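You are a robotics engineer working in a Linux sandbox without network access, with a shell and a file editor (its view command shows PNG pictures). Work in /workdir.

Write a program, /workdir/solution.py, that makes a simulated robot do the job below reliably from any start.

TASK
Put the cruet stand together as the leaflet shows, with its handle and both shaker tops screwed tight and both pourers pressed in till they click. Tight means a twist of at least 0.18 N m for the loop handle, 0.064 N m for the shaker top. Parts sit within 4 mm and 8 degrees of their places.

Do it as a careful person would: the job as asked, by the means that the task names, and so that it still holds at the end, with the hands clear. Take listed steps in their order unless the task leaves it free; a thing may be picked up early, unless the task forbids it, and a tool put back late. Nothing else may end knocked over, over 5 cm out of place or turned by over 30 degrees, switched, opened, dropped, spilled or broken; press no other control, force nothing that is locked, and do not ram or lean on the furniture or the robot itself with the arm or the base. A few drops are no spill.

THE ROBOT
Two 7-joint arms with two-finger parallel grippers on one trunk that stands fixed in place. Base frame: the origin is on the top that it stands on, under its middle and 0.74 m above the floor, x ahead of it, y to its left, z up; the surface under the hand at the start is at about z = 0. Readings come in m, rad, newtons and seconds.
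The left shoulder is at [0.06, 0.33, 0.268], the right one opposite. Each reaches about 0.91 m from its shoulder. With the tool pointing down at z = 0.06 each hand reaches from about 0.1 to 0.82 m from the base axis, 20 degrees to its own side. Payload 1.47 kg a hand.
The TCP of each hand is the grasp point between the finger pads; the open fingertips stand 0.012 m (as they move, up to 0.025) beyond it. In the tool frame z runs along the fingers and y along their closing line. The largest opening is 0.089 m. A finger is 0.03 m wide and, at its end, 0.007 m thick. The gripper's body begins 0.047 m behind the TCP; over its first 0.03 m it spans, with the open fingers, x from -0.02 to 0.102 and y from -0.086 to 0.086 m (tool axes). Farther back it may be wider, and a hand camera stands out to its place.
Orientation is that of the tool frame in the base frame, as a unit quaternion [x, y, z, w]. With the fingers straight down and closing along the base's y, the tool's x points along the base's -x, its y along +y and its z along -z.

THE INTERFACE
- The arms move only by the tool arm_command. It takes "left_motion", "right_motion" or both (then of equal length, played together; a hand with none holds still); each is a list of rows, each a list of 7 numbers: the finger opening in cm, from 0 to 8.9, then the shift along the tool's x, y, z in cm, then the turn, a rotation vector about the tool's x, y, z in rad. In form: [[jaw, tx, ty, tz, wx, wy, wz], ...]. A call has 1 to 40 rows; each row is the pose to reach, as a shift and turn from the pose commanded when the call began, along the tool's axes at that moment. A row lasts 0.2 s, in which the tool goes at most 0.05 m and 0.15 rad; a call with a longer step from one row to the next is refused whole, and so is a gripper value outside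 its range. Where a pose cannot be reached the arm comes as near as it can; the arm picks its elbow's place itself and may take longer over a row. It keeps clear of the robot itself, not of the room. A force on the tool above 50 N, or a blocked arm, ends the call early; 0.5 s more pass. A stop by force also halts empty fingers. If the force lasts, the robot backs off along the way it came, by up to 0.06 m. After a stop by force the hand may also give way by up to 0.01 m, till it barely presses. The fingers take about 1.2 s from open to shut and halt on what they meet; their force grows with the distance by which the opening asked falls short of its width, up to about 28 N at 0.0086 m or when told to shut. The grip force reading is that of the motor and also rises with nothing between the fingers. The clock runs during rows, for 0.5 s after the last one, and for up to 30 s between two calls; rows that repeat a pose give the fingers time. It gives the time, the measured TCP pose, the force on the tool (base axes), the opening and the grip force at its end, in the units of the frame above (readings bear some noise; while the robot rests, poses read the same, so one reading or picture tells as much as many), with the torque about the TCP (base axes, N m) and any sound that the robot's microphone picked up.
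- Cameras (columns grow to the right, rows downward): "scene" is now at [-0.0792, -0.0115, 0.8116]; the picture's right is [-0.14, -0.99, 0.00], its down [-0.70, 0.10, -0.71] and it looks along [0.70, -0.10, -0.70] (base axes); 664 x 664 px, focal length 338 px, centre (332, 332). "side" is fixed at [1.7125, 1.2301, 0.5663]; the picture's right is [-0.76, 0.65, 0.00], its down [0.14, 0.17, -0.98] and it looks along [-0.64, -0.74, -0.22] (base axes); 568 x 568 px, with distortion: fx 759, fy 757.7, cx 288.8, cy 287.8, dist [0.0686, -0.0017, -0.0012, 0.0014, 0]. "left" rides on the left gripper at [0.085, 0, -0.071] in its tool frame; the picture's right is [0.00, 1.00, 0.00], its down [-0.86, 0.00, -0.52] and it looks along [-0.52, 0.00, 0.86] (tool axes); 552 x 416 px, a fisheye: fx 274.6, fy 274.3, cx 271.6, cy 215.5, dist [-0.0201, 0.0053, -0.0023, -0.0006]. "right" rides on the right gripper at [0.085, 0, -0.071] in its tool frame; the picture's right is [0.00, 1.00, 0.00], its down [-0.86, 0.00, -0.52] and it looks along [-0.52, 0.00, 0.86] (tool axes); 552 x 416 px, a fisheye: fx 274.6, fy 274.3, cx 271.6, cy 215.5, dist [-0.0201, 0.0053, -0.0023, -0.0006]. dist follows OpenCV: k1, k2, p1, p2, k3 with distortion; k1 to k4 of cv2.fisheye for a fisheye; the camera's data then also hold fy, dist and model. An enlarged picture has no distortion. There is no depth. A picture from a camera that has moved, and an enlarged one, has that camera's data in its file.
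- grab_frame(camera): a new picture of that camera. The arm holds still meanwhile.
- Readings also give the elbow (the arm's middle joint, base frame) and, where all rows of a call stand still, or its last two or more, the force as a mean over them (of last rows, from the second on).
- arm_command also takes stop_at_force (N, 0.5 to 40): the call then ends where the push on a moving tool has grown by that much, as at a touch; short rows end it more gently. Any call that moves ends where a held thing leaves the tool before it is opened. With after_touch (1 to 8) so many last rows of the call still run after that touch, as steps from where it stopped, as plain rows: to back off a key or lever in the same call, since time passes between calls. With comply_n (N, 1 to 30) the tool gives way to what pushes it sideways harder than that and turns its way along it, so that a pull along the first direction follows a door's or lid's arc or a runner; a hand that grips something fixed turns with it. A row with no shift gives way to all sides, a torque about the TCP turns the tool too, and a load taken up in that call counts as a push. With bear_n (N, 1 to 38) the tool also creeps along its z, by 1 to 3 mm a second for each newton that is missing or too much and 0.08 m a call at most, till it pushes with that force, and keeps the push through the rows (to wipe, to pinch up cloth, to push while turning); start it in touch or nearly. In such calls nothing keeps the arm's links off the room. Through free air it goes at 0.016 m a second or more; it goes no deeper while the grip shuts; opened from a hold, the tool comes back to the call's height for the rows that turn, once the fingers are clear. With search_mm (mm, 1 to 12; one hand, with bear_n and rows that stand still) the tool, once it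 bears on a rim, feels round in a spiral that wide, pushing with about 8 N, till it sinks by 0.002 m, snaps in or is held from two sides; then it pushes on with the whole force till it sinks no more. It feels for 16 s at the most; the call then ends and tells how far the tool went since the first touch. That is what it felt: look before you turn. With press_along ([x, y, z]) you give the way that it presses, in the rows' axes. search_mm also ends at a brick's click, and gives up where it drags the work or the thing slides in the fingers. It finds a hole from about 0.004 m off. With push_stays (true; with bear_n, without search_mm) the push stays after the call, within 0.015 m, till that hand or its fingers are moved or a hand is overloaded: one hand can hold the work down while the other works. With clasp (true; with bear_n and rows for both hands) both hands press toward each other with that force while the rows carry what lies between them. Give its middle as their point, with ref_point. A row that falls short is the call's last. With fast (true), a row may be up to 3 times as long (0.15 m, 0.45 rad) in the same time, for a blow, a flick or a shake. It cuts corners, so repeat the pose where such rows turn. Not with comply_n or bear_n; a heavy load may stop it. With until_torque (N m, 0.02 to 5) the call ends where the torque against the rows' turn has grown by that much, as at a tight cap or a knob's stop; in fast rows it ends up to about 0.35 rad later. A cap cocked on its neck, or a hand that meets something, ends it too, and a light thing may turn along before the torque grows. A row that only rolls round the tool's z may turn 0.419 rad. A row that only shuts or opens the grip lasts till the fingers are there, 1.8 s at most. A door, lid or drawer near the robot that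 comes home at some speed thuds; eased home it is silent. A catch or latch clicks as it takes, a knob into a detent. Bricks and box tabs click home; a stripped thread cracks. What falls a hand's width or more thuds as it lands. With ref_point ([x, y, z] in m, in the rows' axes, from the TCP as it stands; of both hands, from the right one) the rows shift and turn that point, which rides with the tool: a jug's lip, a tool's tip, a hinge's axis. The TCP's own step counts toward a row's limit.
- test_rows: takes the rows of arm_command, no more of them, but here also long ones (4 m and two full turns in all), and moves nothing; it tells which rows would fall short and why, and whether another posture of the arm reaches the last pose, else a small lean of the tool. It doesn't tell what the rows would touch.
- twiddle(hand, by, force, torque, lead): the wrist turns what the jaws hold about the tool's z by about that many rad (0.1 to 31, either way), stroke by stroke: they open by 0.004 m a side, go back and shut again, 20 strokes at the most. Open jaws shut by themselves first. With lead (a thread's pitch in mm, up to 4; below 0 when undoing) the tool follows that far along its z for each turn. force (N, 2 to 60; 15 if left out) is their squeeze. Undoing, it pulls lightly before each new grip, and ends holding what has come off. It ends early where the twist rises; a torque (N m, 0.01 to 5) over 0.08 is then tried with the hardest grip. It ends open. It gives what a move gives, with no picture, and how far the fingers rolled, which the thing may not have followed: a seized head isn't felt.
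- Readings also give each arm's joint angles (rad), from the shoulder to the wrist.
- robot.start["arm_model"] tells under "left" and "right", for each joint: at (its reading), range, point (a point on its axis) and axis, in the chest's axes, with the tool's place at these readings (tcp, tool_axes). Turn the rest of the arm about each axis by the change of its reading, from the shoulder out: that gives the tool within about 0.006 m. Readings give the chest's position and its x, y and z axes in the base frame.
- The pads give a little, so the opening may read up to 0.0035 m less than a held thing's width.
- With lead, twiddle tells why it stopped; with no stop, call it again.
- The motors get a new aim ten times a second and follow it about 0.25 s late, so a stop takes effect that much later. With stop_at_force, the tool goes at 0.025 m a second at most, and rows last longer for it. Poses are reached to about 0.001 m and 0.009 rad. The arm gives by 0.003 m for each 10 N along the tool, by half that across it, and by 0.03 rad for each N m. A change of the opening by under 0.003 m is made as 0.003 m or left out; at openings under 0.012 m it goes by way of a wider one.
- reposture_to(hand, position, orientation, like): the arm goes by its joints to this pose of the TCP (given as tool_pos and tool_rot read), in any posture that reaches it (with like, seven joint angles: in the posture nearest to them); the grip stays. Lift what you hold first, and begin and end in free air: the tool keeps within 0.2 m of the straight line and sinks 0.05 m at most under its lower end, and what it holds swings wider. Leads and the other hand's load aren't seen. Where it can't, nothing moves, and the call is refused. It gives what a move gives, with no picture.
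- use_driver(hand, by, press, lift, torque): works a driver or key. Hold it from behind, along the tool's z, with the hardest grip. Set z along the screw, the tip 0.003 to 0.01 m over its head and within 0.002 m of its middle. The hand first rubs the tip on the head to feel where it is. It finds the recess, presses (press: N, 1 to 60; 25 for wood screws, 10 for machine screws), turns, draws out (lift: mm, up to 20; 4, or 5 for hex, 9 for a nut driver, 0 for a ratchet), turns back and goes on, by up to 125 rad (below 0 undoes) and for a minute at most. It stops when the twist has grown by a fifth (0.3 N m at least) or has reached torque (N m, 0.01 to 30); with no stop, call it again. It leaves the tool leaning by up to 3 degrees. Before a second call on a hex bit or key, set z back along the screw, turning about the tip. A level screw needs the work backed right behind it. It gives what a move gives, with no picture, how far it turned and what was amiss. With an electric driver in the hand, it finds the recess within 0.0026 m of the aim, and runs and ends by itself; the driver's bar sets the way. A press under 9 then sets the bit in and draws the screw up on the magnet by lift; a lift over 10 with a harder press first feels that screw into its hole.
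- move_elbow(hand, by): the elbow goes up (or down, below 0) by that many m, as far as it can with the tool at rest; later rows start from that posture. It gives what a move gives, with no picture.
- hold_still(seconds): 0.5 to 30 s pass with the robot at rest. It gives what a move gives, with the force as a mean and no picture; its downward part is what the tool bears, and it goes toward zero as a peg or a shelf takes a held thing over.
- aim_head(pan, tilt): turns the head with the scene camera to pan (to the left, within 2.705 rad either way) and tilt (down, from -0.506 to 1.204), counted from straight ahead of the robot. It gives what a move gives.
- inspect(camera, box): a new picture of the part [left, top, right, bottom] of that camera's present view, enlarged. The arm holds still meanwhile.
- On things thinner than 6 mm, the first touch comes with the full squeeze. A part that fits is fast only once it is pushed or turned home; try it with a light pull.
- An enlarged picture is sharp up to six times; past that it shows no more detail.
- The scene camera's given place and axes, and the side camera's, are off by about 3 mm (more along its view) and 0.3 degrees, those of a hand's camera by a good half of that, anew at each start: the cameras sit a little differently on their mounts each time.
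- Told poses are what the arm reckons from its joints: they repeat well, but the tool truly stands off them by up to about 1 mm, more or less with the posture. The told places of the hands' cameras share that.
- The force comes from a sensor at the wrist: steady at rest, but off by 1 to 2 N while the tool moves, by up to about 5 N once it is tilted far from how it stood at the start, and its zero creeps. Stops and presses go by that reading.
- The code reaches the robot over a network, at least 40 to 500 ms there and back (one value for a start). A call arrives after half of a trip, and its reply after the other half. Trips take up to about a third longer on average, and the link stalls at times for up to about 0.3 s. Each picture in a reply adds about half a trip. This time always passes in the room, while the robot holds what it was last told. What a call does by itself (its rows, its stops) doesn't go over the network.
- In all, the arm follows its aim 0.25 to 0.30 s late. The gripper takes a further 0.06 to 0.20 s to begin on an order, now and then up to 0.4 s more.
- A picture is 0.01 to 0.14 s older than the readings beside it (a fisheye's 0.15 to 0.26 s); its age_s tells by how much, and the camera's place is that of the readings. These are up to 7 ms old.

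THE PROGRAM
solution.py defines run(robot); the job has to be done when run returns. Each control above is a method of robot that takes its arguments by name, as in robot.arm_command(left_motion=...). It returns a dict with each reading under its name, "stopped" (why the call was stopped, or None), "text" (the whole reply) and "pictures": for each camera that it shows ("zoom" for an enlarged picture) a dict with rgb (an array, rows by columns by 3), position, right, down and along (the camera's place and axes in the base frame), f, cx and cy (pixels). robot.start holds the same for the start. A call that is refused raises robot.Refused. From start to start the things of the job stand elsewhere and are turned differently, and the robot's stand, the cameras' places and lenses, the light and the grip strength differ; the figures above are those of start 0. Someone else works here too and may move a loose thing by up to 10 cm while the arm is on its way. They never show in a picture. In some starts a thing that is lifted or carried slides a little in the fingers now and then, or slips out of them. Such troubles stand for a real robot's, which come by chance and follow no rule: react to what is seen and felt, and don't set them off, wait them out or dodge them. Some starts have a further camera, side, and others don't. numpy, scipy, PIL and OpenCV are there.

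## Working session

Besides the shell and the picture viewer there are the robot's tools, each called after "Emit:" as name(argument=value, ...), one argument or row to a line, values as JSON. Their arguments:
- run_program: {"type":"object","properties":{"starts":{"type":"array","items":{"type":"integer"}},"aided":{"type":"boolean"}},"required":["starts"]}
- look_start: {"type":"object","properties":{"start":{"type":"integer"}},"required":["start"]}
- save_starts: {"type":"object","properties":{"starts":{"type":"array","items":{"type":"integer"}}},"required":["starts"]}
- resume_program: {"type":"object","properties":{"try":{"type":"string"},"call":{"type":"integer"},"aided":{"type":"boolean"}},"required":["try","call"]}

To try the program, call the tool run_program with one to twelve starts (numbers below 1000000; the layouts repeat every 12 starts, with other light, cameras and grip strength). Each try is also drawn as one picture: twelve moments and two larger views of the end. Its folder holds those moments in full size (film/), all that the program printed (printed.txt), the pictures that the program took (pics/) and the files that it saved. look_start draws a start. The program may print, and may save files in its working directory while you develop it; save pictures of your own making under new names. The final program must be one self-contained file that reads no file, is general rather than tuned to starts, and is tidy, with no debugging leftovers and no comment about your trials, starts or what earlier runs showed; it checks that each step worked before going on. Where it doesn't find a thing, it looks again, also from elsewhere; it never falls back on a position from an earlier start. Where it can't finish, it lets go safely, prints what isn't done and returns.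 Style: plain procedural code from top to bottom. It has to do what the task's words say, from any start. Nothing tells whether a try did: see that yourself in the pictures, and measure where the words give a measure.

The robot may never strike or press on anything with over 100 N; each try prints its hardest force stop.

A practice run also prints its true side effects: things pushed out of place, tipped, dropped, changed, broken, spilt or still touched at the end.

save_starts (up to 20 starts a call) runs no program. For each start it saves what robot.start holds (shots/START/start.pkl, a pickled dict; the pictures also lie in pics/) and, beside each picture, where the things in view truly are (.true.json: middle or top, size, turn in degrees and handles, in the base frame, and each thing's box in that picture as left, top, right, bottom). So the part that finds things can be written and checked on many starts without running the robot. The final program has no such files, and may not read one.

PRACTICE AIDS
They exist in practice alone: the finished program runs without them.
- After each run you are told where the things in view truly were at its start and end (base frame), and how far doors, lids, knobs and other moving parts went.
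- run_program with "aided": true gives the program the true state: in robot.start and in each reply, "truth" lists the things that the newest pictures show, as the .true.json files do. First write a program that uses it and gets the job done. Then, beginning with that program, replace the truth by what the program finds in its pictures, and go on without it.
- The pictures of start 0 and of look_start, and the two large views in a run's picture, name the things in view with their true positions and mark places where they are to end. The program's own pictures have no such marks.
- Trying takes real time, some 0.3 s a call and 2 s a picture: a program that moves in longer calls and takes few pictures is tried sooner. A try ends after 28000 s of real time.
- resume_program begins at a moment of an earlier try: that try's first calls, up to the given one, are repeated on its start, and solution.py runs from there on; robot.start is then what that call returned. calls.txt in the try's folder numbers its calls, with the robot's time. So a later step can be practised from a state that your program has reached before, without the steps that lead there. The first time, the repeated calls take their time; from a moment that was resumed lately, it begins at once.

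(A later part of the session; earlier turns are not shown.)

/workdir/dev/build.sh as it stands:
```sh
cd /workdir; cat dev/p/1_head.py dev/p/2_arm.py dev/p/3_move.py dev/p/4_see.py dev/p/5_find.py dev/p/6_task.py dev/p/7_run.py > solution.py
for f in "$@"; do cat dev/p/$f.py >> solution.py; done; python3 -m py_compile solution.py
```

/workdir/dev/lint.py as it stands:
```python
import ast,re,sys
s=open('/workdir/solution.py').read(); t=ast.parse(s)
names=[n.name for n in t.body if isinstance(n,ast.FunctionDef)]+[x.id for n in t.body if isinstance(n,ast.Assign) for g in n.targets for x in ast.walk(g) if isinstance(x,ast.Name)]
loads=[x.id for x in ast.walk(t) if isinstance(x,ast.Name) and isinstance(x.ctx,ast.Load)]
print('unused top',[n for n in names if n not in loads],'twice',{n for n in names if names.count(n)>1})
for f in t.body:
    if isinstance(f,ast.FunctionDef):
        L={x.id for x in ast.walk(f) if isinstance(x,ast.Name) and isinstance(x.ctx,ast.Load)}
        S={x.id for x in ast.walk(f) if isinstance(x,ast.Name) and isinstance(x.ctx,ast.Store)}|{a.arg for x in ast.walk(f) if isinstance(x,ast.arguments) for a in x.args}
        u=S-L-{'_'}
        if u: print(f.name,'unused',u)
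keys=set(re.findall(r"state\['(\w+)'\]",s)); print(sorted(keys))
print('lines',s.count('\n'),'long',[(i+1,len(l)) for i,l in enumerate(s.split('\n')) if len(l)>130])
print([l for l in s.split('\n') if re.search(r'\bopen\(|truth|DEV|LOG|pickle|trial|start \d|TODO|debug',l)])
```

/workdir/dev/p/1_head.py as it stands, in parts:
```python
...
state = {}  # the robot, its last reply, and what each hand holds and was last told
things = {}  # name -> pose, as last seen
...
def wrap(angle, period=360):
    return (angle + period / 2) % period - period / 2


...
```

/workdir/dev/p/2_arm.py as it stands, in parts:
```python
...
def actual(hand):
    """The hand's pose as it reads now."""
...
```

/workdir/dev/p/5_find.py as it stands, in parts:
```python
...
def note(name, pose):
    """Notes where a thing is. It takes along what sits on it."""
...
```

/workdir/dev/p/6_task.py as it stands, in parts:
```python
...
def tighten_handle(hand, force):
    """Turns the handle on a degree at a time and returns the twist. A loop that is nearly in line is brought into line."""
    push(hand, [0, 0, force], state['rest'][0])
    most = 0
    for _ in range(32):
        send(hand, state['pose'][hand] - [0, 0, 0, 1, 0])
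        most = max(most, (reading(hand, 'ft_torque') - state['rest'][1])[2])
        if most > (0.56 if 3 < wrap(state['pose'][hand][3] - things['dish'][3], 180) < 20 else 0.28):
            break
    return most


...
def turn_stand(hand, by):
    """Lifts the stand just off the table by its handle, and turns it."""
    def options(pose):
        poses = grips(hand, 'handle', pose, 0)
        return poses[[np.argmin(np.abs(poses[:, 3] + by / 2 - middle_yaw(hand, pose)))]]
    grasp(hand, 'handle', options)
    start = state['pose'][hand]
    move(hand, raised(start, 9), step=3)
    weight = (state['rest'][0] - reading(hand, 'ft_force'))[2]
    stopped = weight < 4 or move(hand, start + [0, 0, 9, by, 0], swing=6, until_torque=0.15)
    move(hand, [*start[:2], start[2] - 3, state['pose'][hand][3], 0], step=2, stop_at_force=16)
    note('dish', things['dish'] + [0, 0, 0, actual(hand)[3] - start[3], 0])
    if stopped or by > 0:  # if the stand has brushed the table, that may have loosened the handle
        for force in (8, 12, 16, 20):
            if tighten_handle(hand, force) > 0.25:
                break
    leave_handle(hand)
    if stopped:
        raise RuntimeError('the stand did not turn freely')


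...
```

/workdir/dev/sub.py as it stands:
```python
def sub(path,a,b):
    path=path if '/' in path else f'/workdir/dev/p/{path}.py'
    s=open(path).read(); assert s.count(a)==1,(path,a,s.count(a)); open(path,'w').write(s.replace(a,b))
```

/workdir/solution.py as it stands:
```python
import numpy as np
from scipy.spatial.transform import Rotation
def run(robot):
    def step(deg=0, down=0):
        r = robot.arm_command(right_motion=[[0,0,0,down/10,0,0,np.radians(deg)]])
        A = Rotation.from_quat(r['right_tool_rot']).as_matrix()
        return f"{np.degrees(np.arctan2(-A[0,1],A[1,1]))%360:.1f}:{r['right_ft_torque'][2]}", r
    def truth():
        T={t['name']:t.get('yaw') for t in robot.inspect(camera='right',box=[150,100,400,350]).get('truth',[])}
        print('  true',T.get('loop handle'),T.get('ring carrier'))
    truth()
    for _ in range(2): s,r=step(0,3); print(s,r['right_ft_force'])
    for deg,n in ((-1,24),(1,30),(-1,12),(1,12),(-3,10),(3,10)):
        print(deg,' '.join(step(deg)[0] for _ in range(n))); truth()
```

```bash
cd /workdir && cat > /tmp/e.py <<'EOF'
exec(open('/workdir/dev/sub.py').read())
sub('6_task', '''        if most > (0.56 if 3 < wrap(state['pose'][hand][3] - things['dish'][3], 180) < 20 else 0.28):
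''', '''        askew = 'handle' not in fitted and 3 < wrap(state['pose'][hand][3] - things['dish'][3], 180) < 20
        if most > (0.56 if askew else 0.28):
''')
sub('6_task', '''    note('dish', things['dish'] + [0, 0, 0, actual(hand)[3] - start[3], 0])
    if stopped or by > 0:  # if the stand has brushed the table, that may have loosened the handle
        for force in (8, 12, 16, 20):
            if tighten_handle(hand, force) > 0.25:
                break
''', '''    if stopped or by > 0:  # if the stand has brushed the table, that may have loosened the handle
        for force in (8, 12, 16, 20):
            if tighten_handle(hand, force) > 0.25:
                break
    note('dish', things['dish'] + [0, 0, 0, actual(hand)[3] - start[3], 0])
''')
EOF
python3 /tmp/e.py; bash dev/build.sh; python3 dev/lint.py; bash dev/build.sh 8_dev; cat dev/hrel.py; cat dev/brief.sh
```

```text
unused top [] twice set()
['aim', 'cloth', 'doubts', 'failed', 'fallen', 'held', 'jaw', 'lens', 'loose', 'model', 'opening', 'pose', 'reply', 'rest', 'robot', 'site', 'snapped', 'sunk', 'turned']
lines 1649 long []
[]
import pickle,glob,sys,numpy as np
for run in [r for p in sys.argv[1:] for r in sorted(glob.glob(f'/workdir/runs/{p}'))]:
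    seq=[]
    for f in sorted(glob.glob(run+'/k[0-9]*.pkl')):
        try: k=pickle.load(open(f,'rb'))
        except Exception: continue
        T={t['name']:t for t in k.get('truth') or []}
        if 'handle' in k['fitted'] and 'loop handle' in T and 'ring carrier' in T:
            rel=round((T['loop handle']['yaw']-T['ring carrier']['yaw']+90)%180-90); ex=T['loop handle']
            if not seq or abs(rel-seq[-1][1])>=2: seq.append((k['calls'],rel))
    if seq: print(run[14:],seq)
print(ex)
#!/bin/bash
# usage: brief.sh RUN [pattern]
grep -v '^#' /workdir/runs/$1/log.txt | grep -v '^       [a-z]' | sed -e 's/\.0\b//g' -e 's/, /,/g' -e 's/ true yaw/ y/' -e 's/ tilt 0$//' -e 's/^ *//' -e 's/ opening [0-9]*//' | cut -c1-150
```

Emit:
run_program(
  starts=[137,140,141,135,143,144],
  aided=true,
)

```text
start 137: the program ran to its end; ended at 1196 s after 644 calls; force stops 0; side effects: none; picture: runs/065_start137/film.png
truly, at the start (base frame, m): cruet stand dish middle [0.586, -0.139, 0.044], turned 12.0 degrees; ring carrier middle [0.471, -0.462, 0.038], turned 98.0 degrees; oil cruet middle [0.616, -0.386, 0.059], turned 98.0 degrees; vinegar cruet middle [0.468, 0.095, 0.059], turned 96.0 degrees; salt shaker middle [0.567, 0.106, 0.035], turned 96.0 degrees; pepper shaker middle [0.627, -0.466, 0.035], turned 98.0 degrees; toothpick holder middle [0.657, 0.111, 0.038], turned 96.0 degrees; loop handle middle [0.577, -0.548, 0.052], turned 98.0 degrees; pourer middle [0.673, 0.288, 0.016], turned -13.0 degrees; pourer middle [0.584, 0.257, 0.016], turned -43.0 degrees; shaker top middle [0.468, 0.194, 0.013], turned 83.0 degrees; shaker top middle [0.559, 0.185, 0.013], turned 75.0 degrees; cruet leaflet middle [0.223, -0.038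, 0.133], turned 86.0 degrees; right cruet tray middle [0.559, 0.176, 0.008], turned 96.0 degrees; red staff t-shirt middle [0.512, 0.487, 0.044], its own corners (two of the hem, then the upper outer ends) [[0.521, 0.393, 0.005], [0.493, 0.497, 0.002], [0.642, 0.406, 0.012], [0.453, 0.417, 0.001]], the middle of its top edge [0.545, 0.598, 0.005], 12% lying open
truly, at the end (base frame, m): cruet stand dish middle [0.503, -0.114, 0.044], turned 69.0 degrees; ring carrier middle [0.495, -0.111, 0.04], turned -111.0 degrees; oil cruet middle [0.545, -0.091, 0.061], turned 141.0 degrees; vinegar cruet middle [0.519, -0.158, 0.061], turned 84.0 degrees; salt shaker middle [0.496, -0.062, 0.037], turned 90.0 degrees; pepper shaker middle [0.462, -0.149, 0.037], turned -26.0 degrees; toothpick holder middle [0.456, -0.095, 0.04], turned -34.0 degrees; loop handle middle [0.503, -0.114, 0.122], turned -112.0 degrees; pourer middle [0.545, -0.091, 0.131], turned 64.0 degrees; pourer middle [0.519, -0.158, 0.131], turned -91.0 degrees; shaker top middle [0.496, -0.062, 0.065], turned -23.0 degrees; shaker top middle [0.462, -0.149, 0.065], turned 101.0 degrees; red staff t-shirt middle [0.512, 0.487, 0.044], its own corners (two of the hem, then the upper outer ends) [[0.521, 0.393, 0.005], [0.493, 0.497, 0.002], [0.642, 0.406, 0.012], [0.453, 0.417, 0.001]], the middle of its top edge [0.545, 0.598, 0.005], 12% lying open; left cruet tray middle [0.527, -0.474, 0.01], turned 98.0 degrees
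The cruet stand is together.

start 140: the program ran to its end; ended at 1268 s after 666 calls; force stops 0; side effects: none; picture: runs/065_start140/film.png
truly, at the start (base frame, m): cruet stand dish middle [0.613, -0.135, 0.044], turned 176.0 degrees; ring carrier middle [0.492, -0.409, 0.038], turned 91.0 degrees; oil cruet middle [0.646, -0.353, 0.059], turned 91.0 degrees; vinegar cruet middle [0.447, 0.105, 0.059], turned 90.0 degrees; salt shaker middle [0.547, 0.105, 0.035], turned 90.0 degrees; pepper shaker middle [0.647, -0.433, 0.035], turned 91.0 degrees; toothpick holder middle [0.637, 0.1, 0.038], turned 90.0 degrees; loop handle middle [0.587, -0.508, 0.052], turned 91.0 degrees; pourer middle [0.629, 0.316, 0.015], turned 66.0 degrees; pourer middle [0.481, 0.153, 0.016], turned 159.0 degrees; shaker top middle [0.584, 0.162, 0.013], turned 5.0 degrees; shaker top middle [0.553, 0.342, 0.009], turned 46.0 degrees; cruet leaflet middle [0.223, -0.028, 0.133], turned 100.0 degrees; right cruet tray middle [0.547, 0.175, 0.008], turned 90.0 degrees
truly, at the end (base frame, m): cruet stand dish middle [0.499, -0.101, 0.044], turned 129.0 degrees; ring carrier middle [0.505, -0.096, 0.04], turned 130.0 degrees; oil cruet middle [0.5, -0.149, 0.061], turned 160.0 degrees; vinegar cruet middle [0.452, -0.091, 0.061], turned 117.0 degrees; salt shaker middle [0.548, -0.12, 0.037], turned -48.0 degrees; pepper shaker middle [0.49, -0.05, 0.037], turned 135.0 degrees; toothpick holder middle [0.537, -0.069, 0.04], turned 70.0 degrees; loop handle middle [0.499, -0.101, 0.122], turned 133.0 degrees; pourer middle [0.5, -0.149, 0.131], turned -151.0 degrees; pourer middle [0.452, -0.091, 0.131], turned -157.0 degrees; shaker top middle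 [0.49, -0.05, 0.065], turned -101.0 degrees; shaker top middle [0.548, -0.12, 0.065], turned 18.0 degrees; red staff t-shirt middle [0.513, 0.487, 0.044], its own corners (two of the hem, then the upper outer ends) [[0.521, 0.392, 0.005], [0.494, 0.497, 0.002], [0.642, 0.406, 0.012], [0.453, 0.417, 0.001]], the middle of its top edge [0.545, 0.597, 0.005], 12% lying open; left cruet tray middle [0.547, -0.429, 0.01], turned 91.0 degrees
Mishap: the fingers did not get hold of the top 2.
The cruet stand is together.

start 141: the program ran to its end; ended at 1283 s after 674 calls; force stops 0; side effects: none; picture: runs/065_start141/film.png
truly, at the start (base frame, m): cruet stand dish middle [0.589, -0.125, 0.044], turned -151.0 degrees; ring carrier middle [0.476, -0.408, 0.038], turned 87.0 degrees; oil cruet middle [0.633, -0.362, 0.059], turned 87.0 degrees; vinegar cruet middle [0.463, 0.099, 0.059], turned 90.0 degrees; salt shaker middle [0.563, 0.099, 0.035], turned 90.0 degrees; pepper shaker middle [0.629, -0.442, 0.035], turned 87.0 degrees; toothpick holder middle [0.653, 0.093, 0.038], turned 90.0 degrees; loop handle middle [0.565, -0.513, 0.052], turned 87.0 degrees; pourer middle [0.527, 0.221, 0.016], turned -136.0 degrees; pourer middle [0.449, 0.318, 0.014], turned 109.0 degrees; shaker top middle [0.624, 0.272, 0.013], turned 17.0 degrees; shaker top middle [0.58, 0.18, 0.013], turned 35.0 degrees; cruet leaflet middle [0.231, -0.037, 0.133], turned 98.0 degrees; right cruet tray middle [0.563, 0.169, 0.008], turned 90.0 degrees; red staff t-shirt middle [0.513, 0.487, 0.044], its own corners (two of the hem, then the upper outer ends) [[0.521, 0.392, 0.005], [0.494, 0.497, 0.002], [0.642, 0.406, 0.012], [0.453, 0.417, 0.001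]], the middle of its top edge [0.545, 0.597, 0.005], 12% lying open
truly, at the end (base frame, m): cruet stand dish middle [0.493, -0.103, 0.044], turned -132.0 degrees; ring carrier middle [0.487, -0.098, 0.04], turned -132.0 degrees; oil cruet middle [0.54, -0.097, 0.061], turned 100.0 degrees; vinegar cruet middle [0.492, -0.151, 0.061], turned 57.0 degrees; salt shaker middle [0.505, -0.052, 0.037], turned 124.0 degrees; pepper shaker middle [0.443, -0.122, 0.037], turned -172.0 degrees; toothpick holder middle [0.455, -0.07, 0.04], turned 148.0 degrees; loop handle middle [0.493, -0.103, 0.122], turned -133.0 degrees; pourer middle [0.54, -0.097, 0.131], turned 53.0 degrees; pourer middle [0.492, -0.151, 0.131], turned -109.0 degrees; shaker top middle [0.505, -0.052, 0.065], turned -29.0 degrees; shaker top middle [0.443, -0.122, 0.065], turned -3.0 degrees; red staff t-shirt middle [0.513, 0.487, 0.044], its own corners (two of the hem, then the upper outer ends) [[0.521, 0.392, 0.005], [0.494, 0.497, 0.002], [0.642, 0.406, 0.012], [0.453, 0.417, 0.001]], the middle of its top edge [0.545, 0.597, 0.005], 12% lying open; left cruet tray middle [0.529, -0.431, 0.01], turned 87.0 degrees
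The cruet stand is together.

start 135: the program ran to its end; ended at 1353 s after 709 calls; force stops 0; side effects: none; picture: runs/065_start135/film.png
truly, at the start (base frame, m): cruet stand dish middle [0.522, -0.132, 0.044], turned 4.0 degrees; ring carrier middle [0.448, -0.5, 0.038], turned 91.0 degrees; oil cruet middle [0.601, -0.443, 0.059], turned 91.0 degrees; vinegar cruet middle [0.447, 0.105, 0.059], turned 90.0 degrees; salt shaker middle [0.547, 0.105, 0.035], turned 90.0 degrees; pepper shaker middle [0.602, -0.523, 0.035], turned 91.0 degrees; toothpick holder middle [0.637, 0.1, 0.038], turned 90.0 degrees; loop handle middle [0.543, -0.599, 0.052], turned 91.0 degrees; pourer middle [0.543, 0.19, 0.016], turned -87.0 degrees; pourer middle [0.451, 0.175, 0.016], turned 150.0 degrees; shaker top middle [0.599, 0.204, 0.013], turned -80.0 degrees; shaker top middle [0.484, 0.338, 0.009], turned -84.0 degrees; cruet leaflet middle [0.227, -0.126, 0.133], turned 88.0 degrees; right cruet tray middle [0.547, 0.175, 0.008], turned 90.0 degrees; red staff t-shirt middle [0.513, 0.487, 0.044], its own corners (two of the hem, then the upper outer ends) [[0.521, 0.392, 0.005], [0.494, 0.497, 0.002], [0.642, 0.406, 0.012], [0.453, 0.417, 0.001]], the middle of its top edge [0.545, 0.597, 0.005], 12% lying open
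truly, at the end (base frame, m): cruet stand dish middle [0.502, -0.102, 0.044], turned 49.0 degrees; ring carrier middle [0.495, -0.097, 0.04], turned -132.0 degrees; oil cruet middle [0.548, -0.095, 0.061], turned 110.0 degrees; vinegar cruet middle [0.501, -0.149, 0.061], turned 50.0 degrees; salt shaker middle [0.513, -0.051, 0.037], turned 23.0 degrees; pepper shaker middle [0.45, -0.121, 0.037], turned -41.0 degrees; toothpick holder middle [0.463, -0.068, 0.04], turned 169.0 degrees; loop handle middle [0.502, -0.102, 0.122], turned -131.0 degrees; pourer middle [0.548, -0.095, 0.131], turned 60.0 degrees; pourer middle [0.501, -0.149, 0.131], turned -133.0 degrees; shaker top middle [0.45, -0.121, 0.065], turned -172.0 degrees; shaker top middle [0.513, -0.051, 0.065], turned -22.0 degrees; red staff t-shirt middle [0.513, 0.487, 0.044], its own corners (two of the hem, then the upper outer ends) [[0.521, 0.392, 0.005], [0.494, 0.497, 0.002], [0.642, 0.406, 0.012], [0.453, 0.417, 0.001]], the middle of its top edge [0.545, 0.597, 0.005], 12% lying open; left cruet tray middle [0.502, -0.519, 0.01], turned 91.0 degrees
Mishap: the salt has slipped out of the fingers.
The cruet stand is together.

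start 143: the program ran to its end; ended at 1153 s after 635 calls; force stops 0; side effects: none; picture: runs/065_start143/film.png
truly, at the start (base frame, m): cruet stand dish middle [0.524, -0.066, 0.044], turned 64.0 degrees; ring carrier middle [0.431, -0.323, 0.038], turned 92.0 degrees; oil cruet middle [0.583, -0.263, 0.059], turned 92.0 degrees; vinegar cruet middle [0.397, 0.255, 0.059], turned 90.0 degrees; salt shaker middle [0.497, 0.255, 0.035], turned 90.0 degrees; pepper shaker middle [0.586, -0.343, 0.035], turned 92.0 degrees; toothpick holder middle [0.587, 0.25, 0.038], turned 90.0 degrees; loop handle middle [0.528, -0.42, 0.052], turned 92.0 degrees; pourer middle [0.514, 0.468, 0.014], turned 93.0 degrees; pourer middle [0.442, 0.425, 0.016], turned -75.0 degrees; shaker top middle [0.478, 0.334, 0.013], turned 153.0 degrees; shaker top middle [0.401, 0.365, 0.013], turned -43.0 degrees; right cruet tray middle [0.497, 0.325, 0.008], turned 90.0 degrees; cruet leaflet middle [0.164, 0.015, 0.133], turned 88.0 degrees; red staff t-shirt middle [0.463, 0.637, 0.044], its own corners (two of the hem, then the upper outer ends) [[0.472, 0.542, 0.005], [0.444, 0.647, 0.002], [0.592, 0.556, 0.012], [0.403, 0.567, 0.001]], the middle of its top edge [0.495, 0.748, 0.005], 12% lying open; left cruet tray middle [0.486, -0.341, 0.01], turned 92.0 degrees
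truly, at the end (base frame, m): cruet stand dish middle [0.504, 0.01, 0.044], turned 79.0 degrees; ring carrier middle [0.505, 0.018, 0.04], turned 169.0 degrees; oil cruet middle [0.534, -0.025, 0.061], turned 31.0 degrees; vinegar cruet middle [0.463, -0.013, 0.061], turned -21.0 degrees; salt shaker middle [0.554, 0.027, 0.037], turned -29.0 degrees; pepper shaker middle [0.462, 0.044, 0.037], turned -174.0 degrees; toothpick holder middle [0.512, 0.06, 0.04], turned -160.0 degrees; loop handle middle [0.504, 0.01, 0.122], turned 170.0 degrees; pourer middle [0.534, -0.025, 0.131], turned -122.0 degrees; pourer middle [0.463, -0.013, 0.131], turned -161.0 degrees; shaker top middle [0.554, 0.027, 0.065], turned 123.0 degrees; shaker top middle [0.462, 0.044, 0.065], turned -108.0 degrees; red staff t-shirt middle [0.463, 0.637, 0.044], its own corners (two of the hem, then the upper outer ends) [[0.472, 0.542, 0.005], [0.444, 0.647, 0.002], [0.592, 0.556, 0.012], [0.403, 0.567, 0.001]], the middle of its top edge [0.495, 0.748, 0.005], 12% lying open; left cruet tray middle [0.486, -0.341, 0.01], turned 92.0 degrees; right cruet tray middle [0.497, 0.325, 0.008], turned 90.0 degrees
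The cruet stand is together.

start 144: the program ran to its end; ended at 1303 s after 736 calls; force stops 0; side effects: none; picture: runs/065_start144/film.png
truly, at the start (base frame, m): cruet stand dish middle [0.567, -0.19, 0.044], turned -154.0 degrees; ring carrier middle [0.497, -0.463, 0.038], turned 78.0 degrees; oil cruet middle [0.66, -0.442, 0.059], turned 78.0 degrees; vinegar cruet middle [0.447, 0.105, 0.059], turned 90.0 degrees; salt shaker middle [0.547, 0.105, 0.035], turned 90.0 degrees; pepper shaker middle [0.643, -0.52, 0.035], turned 78.0 degrees; toothpick holder middle [0.637, 0.1, 0.038], turned 90.0 degrees; loop handle middle [0.568, -0.581, 0.052], turned 78.0 degrees; pourer middle [0.484, 0.172, 0.016], turned -130.0 degrees; pourer middle [0.447, 0.282, 0.016], turned -134.0 degrees; shaker top middle [0.542, 0.334, 0.009], turned -163.0 degrees; shaker top middle [0.647, 0.332, 0.009], turned 12.0 degrees; cruet leaflet middle [0.222, -0.08, 0.133], turned 88.0 degrees; right cruet tray middle [0.547, 0.175, 0.008], turned 90.0 degrees; red staff t-shirt middle [0.512, 0.487, 0.044], its own corners (two of the hem, then the upper outer ends) [[0.521, 0.393, 0.005], [0.493, 0.497, 0.002], [0.642, 0.406, 0.012], [0.453, 0.417, 0.001]], the middle of its top edge [0.545, 0.598, 0.005], 12% lying open
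truly, at the end (base frame, m): cruet stand dish middle [0.5, -0.104, 0.044], turned -113.0 degrees; ring carrier middle [0.493, -0.1, 0.04], turned -113.0 degrees; oil cruet middle [0.542, -0.083, 0.061], turned 109.0 degrees; vinegar cruet middle [0.514, -0.148, 0.061], turned 79.0 degrees; salt shaker middle [0.494, -0.051, 0.037], turned 93.0 degrees; pepper shaker middle [0.458, -0.138, 0.037], turned 16.0 degrees; toothpick holder middle [0.453, -0.084, 0.04], turned -171.0 degrees; loop handle middle [0.5, -0.104, 0.122], turned -127.0 degrees; pourer middle [0.542, -0.083, 0.131], turned 61.0 degrees; pourer middle [0.514, -0.148, 0.131], turned -108.0 degrees; shaker top middle [0.458, -0.138, 0.065], turned 61.0 degrees; shaker top middle [0.494, -0.051, 0.065], turned 121.0 degrees; red staff t-shirt middle [0.512, 0.487, 0.044], its own corners (two of the hem, then the upper outer ends) [[0.521, 0.393, 0.005], [0.493, 0.497, 0.002], [0.642, 0.406, 0.012], [0.453, 0.417, 0.001]], the middle of its top edge [0.545, 0.598, 0.005], 12% lying open; left cruet tray middle [0.546, -0.494, 0.01], turned 78.0 degrees
Mishap: the dish has slipped down in the fingers.
The cruet stand is together.
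```

```bash
cd /workdir; python3 dev/hrel.py '065*' | head -6; grep -n 'tighten_handle' runs/065_start144/log.txt | cut -c1-110
```

```text
065_start135 [(196, 5), (464, 3), (672, 1)]
065_start137 [(192, 1), (387, -1)]
065_start140 [(195, 3)]
065_start141 [(200, 3), (423, 0), (636, -2)]
065_start143 [(199, 3), (274, 1)]
065_start144 [(327, -12), (521, -14)]
323:#304 532 push<tighten_handle r [499.1, -102.4, 149.6, -173.9, -0.2] F[-2.5, -0.5, 5.6] T-0.06 w7.9 [0.41, 
324:#305 533 push<tighten_handle r [499.1, -102.4, 149.6, -173.9, -0.2] F[0.9, 0.6, 3.2] T-0.03 w7.9 [0.41, 0.
325:#306 534 push<tighten_handle r [499.1, -102.4, 149.6, -173.9, -0.2] F[-2.4, -0.5, 5.8] T-0.04 w7.9 [0.41, 
326:#307 535 push<tighten_handle r [499.1, -102.4, 149.6, -173.9, -0.2] F[0.1, 0.2, 4.9] T-0.02 w7.9 [0.41, 0.
327:#308 536 tighten_handle<fit_handle r [499.1, -102.4, 149.6, -174.7, -0.2] F[1.4, 0.2, 3.3] T0.13 w7.9 [0.4
328:#309 537 tighten_handle<fit_handle r [499.1, -102.4, 149.6, -175.6, -0.2] F[1.4, 0.0, 2.9] T0.15 w7.9 [0.4
329:#310 538 tighten_handle<fit_handle r [499.1, -102.4, 149.6, -176.7, -0.2] F[1.3, 0.0, 3.1] T0.16 w7.9 [0.4
330:#311 538 tighten_handle<fit_handle r [499.1, -102.4, 149.6, -177.6, -0.2] F[1.3, -0.3, 3.1] T0.18 w7.9 [0.
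331:#312 539 tighten_handle<fit_handle r [499.1, -102.5, 149.6, -178.6, -0.2] F[1.4, 0.0, 3.2] T0.19 w7.9 [0.4
332:#313 540 tighten_handle<fit_handle r [499.1, -102.5, 149.6, -179.7, -0.2] F[0.5, -1.5, 3.7] T0.21 w7.9 [0.
333:#314 541 tighten_handle<fit_handle r [499.1, -102.5, 149.6, 179.3, -0.2] F[0.7, -1.3, 3.7] T0.25 w7.9 [0.4
334:#315 542 tighten_handle<fit_handle r [499.1, -102.5, 149.6, 178.7, -0.2] F[0.8, -1.4, 3.8] T0.23 w7.9 [0.4
335:#316 543 tighten_handle<fit_handle r [499.1, -102.5, 149.6, 177.6, -0.2] F[1.0, 0.3, 2.9] T0.25 w7.9 [0.42
336:#317 544 tighten_handle<fit_handle r [499.1, -102.5, 149.6, 176.4, -0.2] F[0.5, -1.3, 3.5] T0.28 w7.9 [0.4
337:#318 544 tighten_handle<fit_handle r [499.1, -102.5, 149.6, 175.6, -0.1] F[0.6, -1.4, 3.7] T0.3 w7.9 [0.43
551:#511 910 push<tighten_handle l [500.1, -102.9, 149.9, -144.8, -0.1] F[-2.1, 3.8, 8.6] T0.01 w7.9 [0.73, 0.
552:#512 911 push<tighten_handle l [500.1, -102.9, 149.9, -144.8, -0.1] F[-1.2, 2.0, 7.9] T0.04 w7.9 [0.73, 0.
553:#513 912 push<tighten_handle l [500.0, -102.8, 149.9, -144.8, -0.1] F[1.9, -1.1, 6.4] T0.02 w7.9 [0.73, 0.
554:#514 913 push<tighten_handle l [500.0, -102.8, 149.9, -144.8, -0.1] F[0.3, 1.5, 8.7] T0.01 w7.9 [0.73, 0.5
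555:#515 914 tighten_handle<turn_stand l [500.0, -102.8, 149.9, -145.1, 0.0] F[0.3, 0.9, 8.7] T0.19 w7.9 [0.73
556:#516 915 tighten_handle<turn_stand l [500.1, -102.9, 149.9, -146.3, -0.0] F[-2.3, 2.0, 9.2] T0.24 w7.9 [0.
557:#517 916 tighten_handle<turn_stand l [500.0, -102.9, 149.9, -146.9, 0.0] F[-1.5, 2.1, 9.0] T0.34 w7.9 [0.7
748:#693 1233 push<tighten_handle l [499.9, -103.0, 149.9, -126.8, -0.0] F[-5.5, 5.8, 5.6] T0.0 w7.9 [0.98, 0.
749:#694 1234 push<tighten_handle l [499.9, -103.0, 149.9, -126.8, -0.0] F[-2.8, 3.2, 5.9] T-0.01 w7.9 [0.98, 
750:#695 1235 push<tighten_handle l [499.9, -103.0, 149.9, -126.8, 0.1] F[-1.3, 2.5, 6.6] T-0.06 w7.9 [0.98, 0
751:#696 1236 push<tighten_handle l [499.9, -103.0, 149.9, -126.8, 0.1] F[0.0, 0.6, 6.2] T0.01 w7.9 [0.98, 0.5
752:#697 1237 tighten_handle<turn_stand l [499.9, -103.0, 149.9, -127.2, 0.1] F[-0.7, 0.4, 6.0] T0.33 w7.9 [0.
```

```bash
cd /workdir && sed -n 285,342p runs/065_start144/log.txt | sed -e 's/\] w\([0-9.]*\) \[.*\]/] w\1/' | cut -c1-150
```

```text
#266 439 fit_handle<attempt r [498.1, -102.7, 152.7, -62.5, -0.1] F[1.2, 0.0, 3.0] T0.0 w7.9 [0.24, 0.17, 0.24, 2.07, -0.05, 0.91, -1.53]
#267 444 fit_handle<attempt r [498.2, -102.5, 152.3, 117.5, -0.1] F[1.1, 0.4, 2.8] T0.03 w7.9 [0.47, 0.17, 0.01, 2.06, 0.0, 0.91, 1.57]
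#268 445 fit_handle<attempt r [498.2, -102.5, 152.3, 117.5, -0.1] F[0.2, 0.4, 0.0] T0.02 w7.9 [0.47, 0.17, 0.01, 2.06, 0.0, 0.92, 1.57]
#269 447 set_jaws<fit_handle r [497.4, -102.2, 152.8, 117.5, -0.1] F[0.0, 0.0, -0.4] T-0.01 w67.6 [0.47, 0.17, 0.01, 2.06, 0.0, 0.92, 1.57]
#270 449 fit_handle<attempt r [497.7, -102.1, 153.0, -62.4, -0.1] F[0.0, 0.1, -0.3] T-0.01 w67.6 [0.31, 0.17, 0.18, 2.07, -0.04, 0.91, -1.54]
#271 452 set_jaws<fit_handle r [497.9, -102.1, 153.0, -62.5, -0.1] F[1.3, 0.5, -0.3] T-0.01 w7.9 [0.31, 0.17, 0.18, 2.07, -0.04, 0.91, -1.54]
#272 453 fit_handle<attempt r [498.0, -101.9, 153.0, -62.5, -0.1] F[-1.1, -0.4, 3.4] T-0.01 w7.9 [0.31, 0.17, 0.18, 2.06, -0.04, 0.91, -1.54]
#273 459 fit_handle<attempt r [498.6, -103.0, 152.2, 117.1, -0.0] F[0.6, -1.4, 3.4] T0.02 w7.9 [0.52, 0.17, -0.05, 2.06, 0.01, 0.91, 1.57]
#274 460 fit_handle<attempt r [498.5, -103.0, 152.2, 117.1, 0.1] F[2.5, -0.7, -0.1] T0.01 w7.9 [0.52, 0.17, -0.05, 2.06, 0.01, 0.91, 1.57]
#275 462 set_jaws<fit_handle r [497.9, -101.7, 152.1, 117.3, -0.1] F[-0.2, 0.4, -0.1] T0.0 w67.9 [0.52, 0.17, -0.04, 2.06, 0.01, 0.92, 1.57]
#276 465 fit_handle<attempt r [497.6, -101.8, 152.0, -62.5, 0.0] F[-0.1, 0.2, -0.5] T0.0 w67.9 [0.27, 0.17, 0.22, 2.07, -0.04, 0.91, -1.54]
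#277 467 set_jaws<fit_handle r [497.7, -101.8, 152.0, -62.7, 0.0] F[0.4, 0.6, -0.5] T-0.03 w7.9 [0.27, 0.17, 0.22, 2.07, -0.04, 0.91, -1.54]
#278 468 fit_handle<attempt r [497.7, -101.8, 152.0, -62.7, 0.0] F[-1.1, 1.0, 3.1] T-0.03 w7.9 [0.27, 0.17, 0.22, 2.07, -0.04, 0.91, -1.54]
#279 474 fit_handle<attempt r [498.8, -103.3, 151.4, 117.5, 0.1] F[0.1, -1.2, 3.5] T0.03 w7.9 [0.49, 0.17, -0.01, 2.06, 0.0, 0.91, 1.57]
#280 475 fit_handle<attempt r [498.7, -103.3, 151.4, 117.5, 0.1] F[2.3, -0.8, -0.1] T0.02 w7.9 [0.49, 0.17, -0.01, 2.06, 0.0, 0.91, 1.57]
#281 477 set_jaws<fit_handle r [497.7, -102.4, 151.5, 117.5, 0.2] F[0.2, -0.1, -0.5] T-0.01 w67.9 [0.49, 0.17, -0.01, 2.07, -0.0, 0.91, 1.58]
#282 479 fit_handle<attempt r [497.7, -102.8, 151.3, -62.7, -0.1] F[-0.1, 0.1, -0.7] T-0.01 w67.9 [0.32, 0.17, 0.17, 2.07, -0.04, 0.91, -1.54]
#283 482 set_jaws<fit_handle r [498.1, -102.6, 151.3, -62.7, -0.1] F[2.1, 1.3, -0.5] T0.01 w7.9 [0.32, 0.17, 0.17, 2.07, -0.04, 0.9, -1.54]
#284 483 fit_handle<attempt r [498.2, -102.6, 151.3, -62.7, -0.1] F[-0.3, -0.2, 1.9] T-0.01 w7.9 [0.32, 0.17, 0.17, 2.07, -0.04, 0.9, -1.54]
#285 489 fit_handle<attempt r [498.2, -102.8, 150.7, 117.3, -0.1] F[-0.1, 0.2, 2.4] T0.01 w7.9 [0.53, 0.17, -0.06, 2.06, 0.01, 0.91, 1.56]
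#286 490 fit_handle<attempt r [498.2, -102.8, 150.7, 117.3, -0.1] F[0.6, 0.5, 0.1] T-0.03 w7.9 [0.53, 0.17, -0.06, 2.06, 0.01, 0.91, 1.56]
#287 492 set_jaws<fit_handle r [498.0, -102.9, 151.2, 117.3, -0.1] F[0.0, 0.1, -0.7] T0.0 w68.4 [0.53, 0.17, -0.06, 2.06, 0.01, 0.91, 1.56]
#288 494 fit_handle<attempt r [497.5, -102.4, 151.5, -62.5, 0.1] F[-0.3, 0.3, -0.5] T-0.01 w68.4 [0.28, 0.17, 0.21, 2.07, -0.04, 0.9, -1.54]
#289 496 set_jaws<fit_handle r [497.7, -102.2, 151.3, -62.5, 0.1] F[0.8, 0.6, -0.6] T-0.01 w7.9 [0.28, 0.17, 0.21, 2.07, -0.04, 0.9, -1.54]
#290 497 fit_handle<attempt r [497.8, -102.2, 151.3, -62.5, 0.1] F[-1.6, -0.7, 3.1] T-0.01 w7.9 [0.28, 0.17, 0.21, 2.07, -0.04, 0.9, -1.54]
#291 503 fit_handle<attempt r [498.5, -103.0, 150.7, 117.2, 0.1] F[0.8, -1.3, 2.9] T0.01 w7.9 [0.5, 0.17, -0.02, 2.06, 0.0, 0.91, 1.57]
#292 504 fit_handle<attempt r [498.5, -103.0, 150.7, 117.1, 0.1] F[2.9, -0.5, -0.6] T0.0 w7.9 [0.5, 0.17, -0.02, 2.06, 0.0, 0.91, 1.57]
#293 506 set_jaws<fit_handle r [497.7, -102.4, 150.6, 117.5, 0.2] F[0.1, 0.0, -0.5] T0.0 w67.2 [0.5, 0.17, -0.02, 2.07, 0.0, 0.91, 1.57]
#294 508 fit_handle<attempt r [497.6, -102.8, 150.6, -62.4, 0.0] F[0.1, 0.1, -0.1] T-0.01 w67.2 [0.32, 0.17, 0.16, 2.07, -0.04, 0.9, -1.55]
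#295 511 set_jaws<fit_handle r [498.1, -102.6, 150.6, -62.5, 0.1] F[0.5, 0.1, -0.1] T-0.01 w7.9 [0.32, 0.17, 0.16, 2.07, -0.04, 0.9, -1.54]
#296 512 fit_handle<attempt r [498.1, -102.5, 150.6, -62.5, 0.1] F[-1.8, -1.1, 3.6] T0.02 w7.9 [0.32, 0.17, 0.16, 2.07, -0.04, 0.9, -1.55]
#297 518 fit_handle<attempt r [498.2, -102.5, 150.1, 117.3, 0.0] F[-1.2, -1.1, 3.8] T0.02 w7.9 [0.54, 0.17, -0.06, 2.06, 0.01, 0.91, 1.56]
#298 519 fit_handle<attempt r [498.2, -102.5, 150.1, 117.3, 0.0] F[0.1, -0.1, 0.5] T0.02 w7.9 [0.54, 0.17, -0.06, 2.06, 0.01, 0.91, 1.56]
#299 521 set_jaws<fit_handle r [498.1, -102.4, 150.0, 117.3, 0.0] F[0.0, 0.1, -0.4] T-0.01 w67.9 [0.54, 0.17, -0.06, 2.06, 0.01, 0.91, 1.56]
#300 523 fit_handle<attempt r [497.5, -101.8, 150.0, -62.7, -0.1] F[-0.2, 0.1, 0.0] T-0.01 w67.9 [0.28, 0.17, 0.21, 2.07, -0.05, 0.91, -1.53]
#301 526 set_jaws<fit_handle r [497.7, -101.8, 149.9, -62.7, -0.1] F[0.5, 0.4, -0.3] T-0.02 w7.9 [0.28, 0.17, 0.21, 2.07, -0.05, 0.9, -1.53]
#302 526 fit_handle<attempt r [497.7, -101.8, 149.9, -62.7, -0.1] F[-0.1, 2.6, 1.9] T0.0 w7.9 [0.28, 0.17, 0.21, 2.07, -0.05, 0.9, -1.53]
#303 531 fit_handle<attempt r [499.1, -102.4, 149.6, -173.9, -0.2] F[0.2, 1.3, 0.4] T-0.08 w7.9 [0.42, 0.18, 0.07, 2.06, -0.02, 0.91, 0.38] stopped in
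#304 532 push<tighten_handle r [499.1, -102.4, 149.6, -173.9, -0.2] F[-2.5, -0.5, 5.6] T-0.06 w7.9 [0.41, 0.18, 0.07, 2.06, -0.02, 0.91, 0.38]
#305 533 push<tighten_handle r [499.1, -102.4, 149.6, -173.9, -0.2] F[0.9, 0.6, 3.2] T-0.03 w7.9 [0.41, 0.18, 0.07, 2.06, -0.02, 0.91, 0.38]
#306 534 push<tighten_handle r [499.1, -102.4, 149.6, -173.9, -0.2] F[-2.4, -0.5, 5.8] T-0.04 w7.9 [0.41, 0.18, 0.07, 2.06, -0.02, 0.91, 0.38]
#307 535 push<tighten_handle r [499.1, -102.4, 149.6, -173.9, -0.2] F[0.1, 0.2, 4.9] T-0.02 w7.9 [0.41, 0.18, 0.07, 2.06, -0.02, 0.91, 0.38]
#308 536 tighten_handle<fit_handle r [499.1, -102.4, 149.6, -174.7, -0.2] F[1.4, 0.2, 3.3] T0.13 w7.9 [0.42, 0.18, 0.06, 2.06, -0.01, 0.91, 0.4]
#309 537 tighten_handle<fit_handle r [499.1, -102.4, 149.6, -175.6, -0.2] F[1.4, 0.0, 2.9] T0.15 w7.9 [0.42, 0.18, 0.06, 2.06, -0.01, 0.91, 0.41]
#310 538 tighten_handle<fit_handle r [499.1, -102.4, 149.6, -176.7, -0.2] F[1.3, 0.0, 3.1] T0.16 w7.9 [0.42, 0.18, 0.06, 2.06, -0.01, 0.91, 0.43]
#311 538 tighten_handle<fit_handle r [499.1, -102.4, 149.6, -177.6, -0.2] F[1.3, -0.3, 3.1] T0.18 w7.9 [0.42, 0.18, 0.06, 2.06, -0.01, 0.91, 0.44]
#312 539 tighten_handle<fit_handle r [499.1, -102.5, 149.6, -178.6, -0.2] F[1.4, 0.0, 3.2] T0.19 w7.9 [0.42, 0.18, 0.06, 2.06, -0.01, 0.91, 0.46]
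#313 540 tighten_handle<fit_handle r [499.1, -102.5, 149.6, -179.7, -0.2] F[0.5, -1.5, 3.7] T0.21 w7.9 [0.42, 0.18, 0.06, 2.06, -0.01, 0.91, 0.48]
#314 541 tighten_handle<fit_handle r [499.1, -102.5, 149.6, 179.3, -0.2] F[0.7, -1.3, 3.7] T0.25 w7.9 [0.42, 0.18, 0.06, 2.06, -0.01, 0.91, 0.5]
#315 542 tighten_handle<fit_handle r [499.1, -102.5, 149.6, 178.7, -0.2] F[0.8, -1.4, 3.8] T0.23 w7.9 [0.42, 0.18, 0.06, 2.06, -0.01, 0.91, 0.51]
#316 543 tighten_handle<fit_handle r [499.1, -102.5, 149.6, 177.6, -0.2] F[1.0, 0.3, 2.9] T0.25 w7.9 [0.42, 0.17, 0.06, 2.06, -0.01, 0.91, 0.53]
#317 544 tighten_handle<fit_handle r [499.1, -102.5, 149.6, 176.4, -0.2] F[0.5, -1.3, 3.5] T0.28 w7.9 [0.43, 0.17, 0.05, 2.06, -0.01, 0.91, 0.55]
#318 544 tighten_handle<fit_handle r [499.1, -102.5, 149.6, 175.6, -0.1] F[0.6, -1.4, 3.7] T0.3 w7.9 [0.43, 0.17, 0.05, 2.06, -0.01, 0.91, 0.56]
#319 546 set_jaws<leave_handle r [499.0, -102.5, 149.5, 175.6, -0.2] F[-0.2, -0.4, -0.2] T0.0 w13.7 [0.43, 0.17, 0.05, 2.06, -0.01, 0.91, 0.56]
#320 548 set_jaws<release r [499.1, -102.5, 149.6, 175.6, -0.1] F[-0.1, -0.1, -0.2] T0.0 w39.6 [0.43, 0.17, 0.05, 2.06, -0.01, 0.91, 0.56]
#321 550 release<leave_handle r [499.1, -102.6, 209.7, 175.6, 0.0] F[-0.2, -0.2, -0.3] T0.0 w39.6 [0.42, 0.1, 0.06, 1.98, -0.01, 1.07, 0.56]
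   LOOK k031 dish [497.6, -102.7, 0.0, -171.8, 0.0] rate 0.61 moved 0.3 ERR [-1.4, 0.3, 0.0] true yaw -172 tilt 0
== STEP fill_ring ('holder',) a032 after call 322
```

```bash
cd /workdir && for r in runs/065_start1{35,37,40,41,43}; do echo $r; grep 'tighten_handle<' $r/log.txt | sed -e 's/^#\([0-9]*\) [0-9]* tighten_handle<\(.\)[a-z_]* . \[[^,]*,[^,]*,[^,]*, \([^,]*\),.* T\([-0-9.]*\) w.*/\2\3:\4/' | tr '\n' ' '; echo; done
```

```text
runs/065_start135
f-152.3:0.17 f-153.7:0.18 f-154.5:0.19 f-155.8:0.24 f-156.3:0.24 f-157.2:0.26 f-158.1:0.3 f-159.4:0.35 f-160.2:0.33 f-161.0:0.36 f-161.9:0.39 f-163.0:0.41 f-164.3:0.45 f-164.9:0.41 f-166.0:0.47 t-126.8:0.17 t-127.9:0.2 t-128.8:0.28 t-128.9:0.23 t-129.7:0.26 t-131.0:0.28 
runs/065_start137
f-159.4:0.14 f-160.1:0.15 f-161.4:0.17 f-162.2:0.19 f-163.3:0.18 f-164.4:0.22 f-165.1:0.25 f-166.2:0.25 f-167.1:0.26 f-168.1:0.27 f-169.2:0.31 t-129.8:0.19 t-131.0:0.28 t-131.6:0.32 t68.6:0.14 t67.6:0.36 
runs/065_start140
f-158.2:0.16 f-159.0:0.15 f-160.2:0.17 f-161.2:0.19 f-162.1:0.19 f-163.2:0.21 f-164.1:0.23 f-165.2:0.24 f-166.0:0.27 f-167.0:0.3 
runs/065_start141
f-157.0:0.15 f-158.2:0.14 f-159.0:0.14 f-160.2:0.18 f-160.9:0.19 f-162.1:0.21 f-162.9:0.19 f-163.9:0.25 f-165.1:0.27 f-165.9:0.28 f-166.9:0.29 t-128.4:0.26 t-129.6:0.26 t-130.5:0.27 t-131.6:0.3 t-131.5:0.14 t-132.5:0.25 t-133.3:0.33 
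runs/065_start143
f-158.8:0.15 f-159.6:0.17 f-160.8:0.19 f-161.8:0.19 f-162.4:0.19 f-163.6:0.21 f-164.7:0.24 f-165.5:0.26 f-166.6:0.27 f-167.6:0.3 t-127.6:0.28 t-128.0:0.24 t-129.3:0.35 
```

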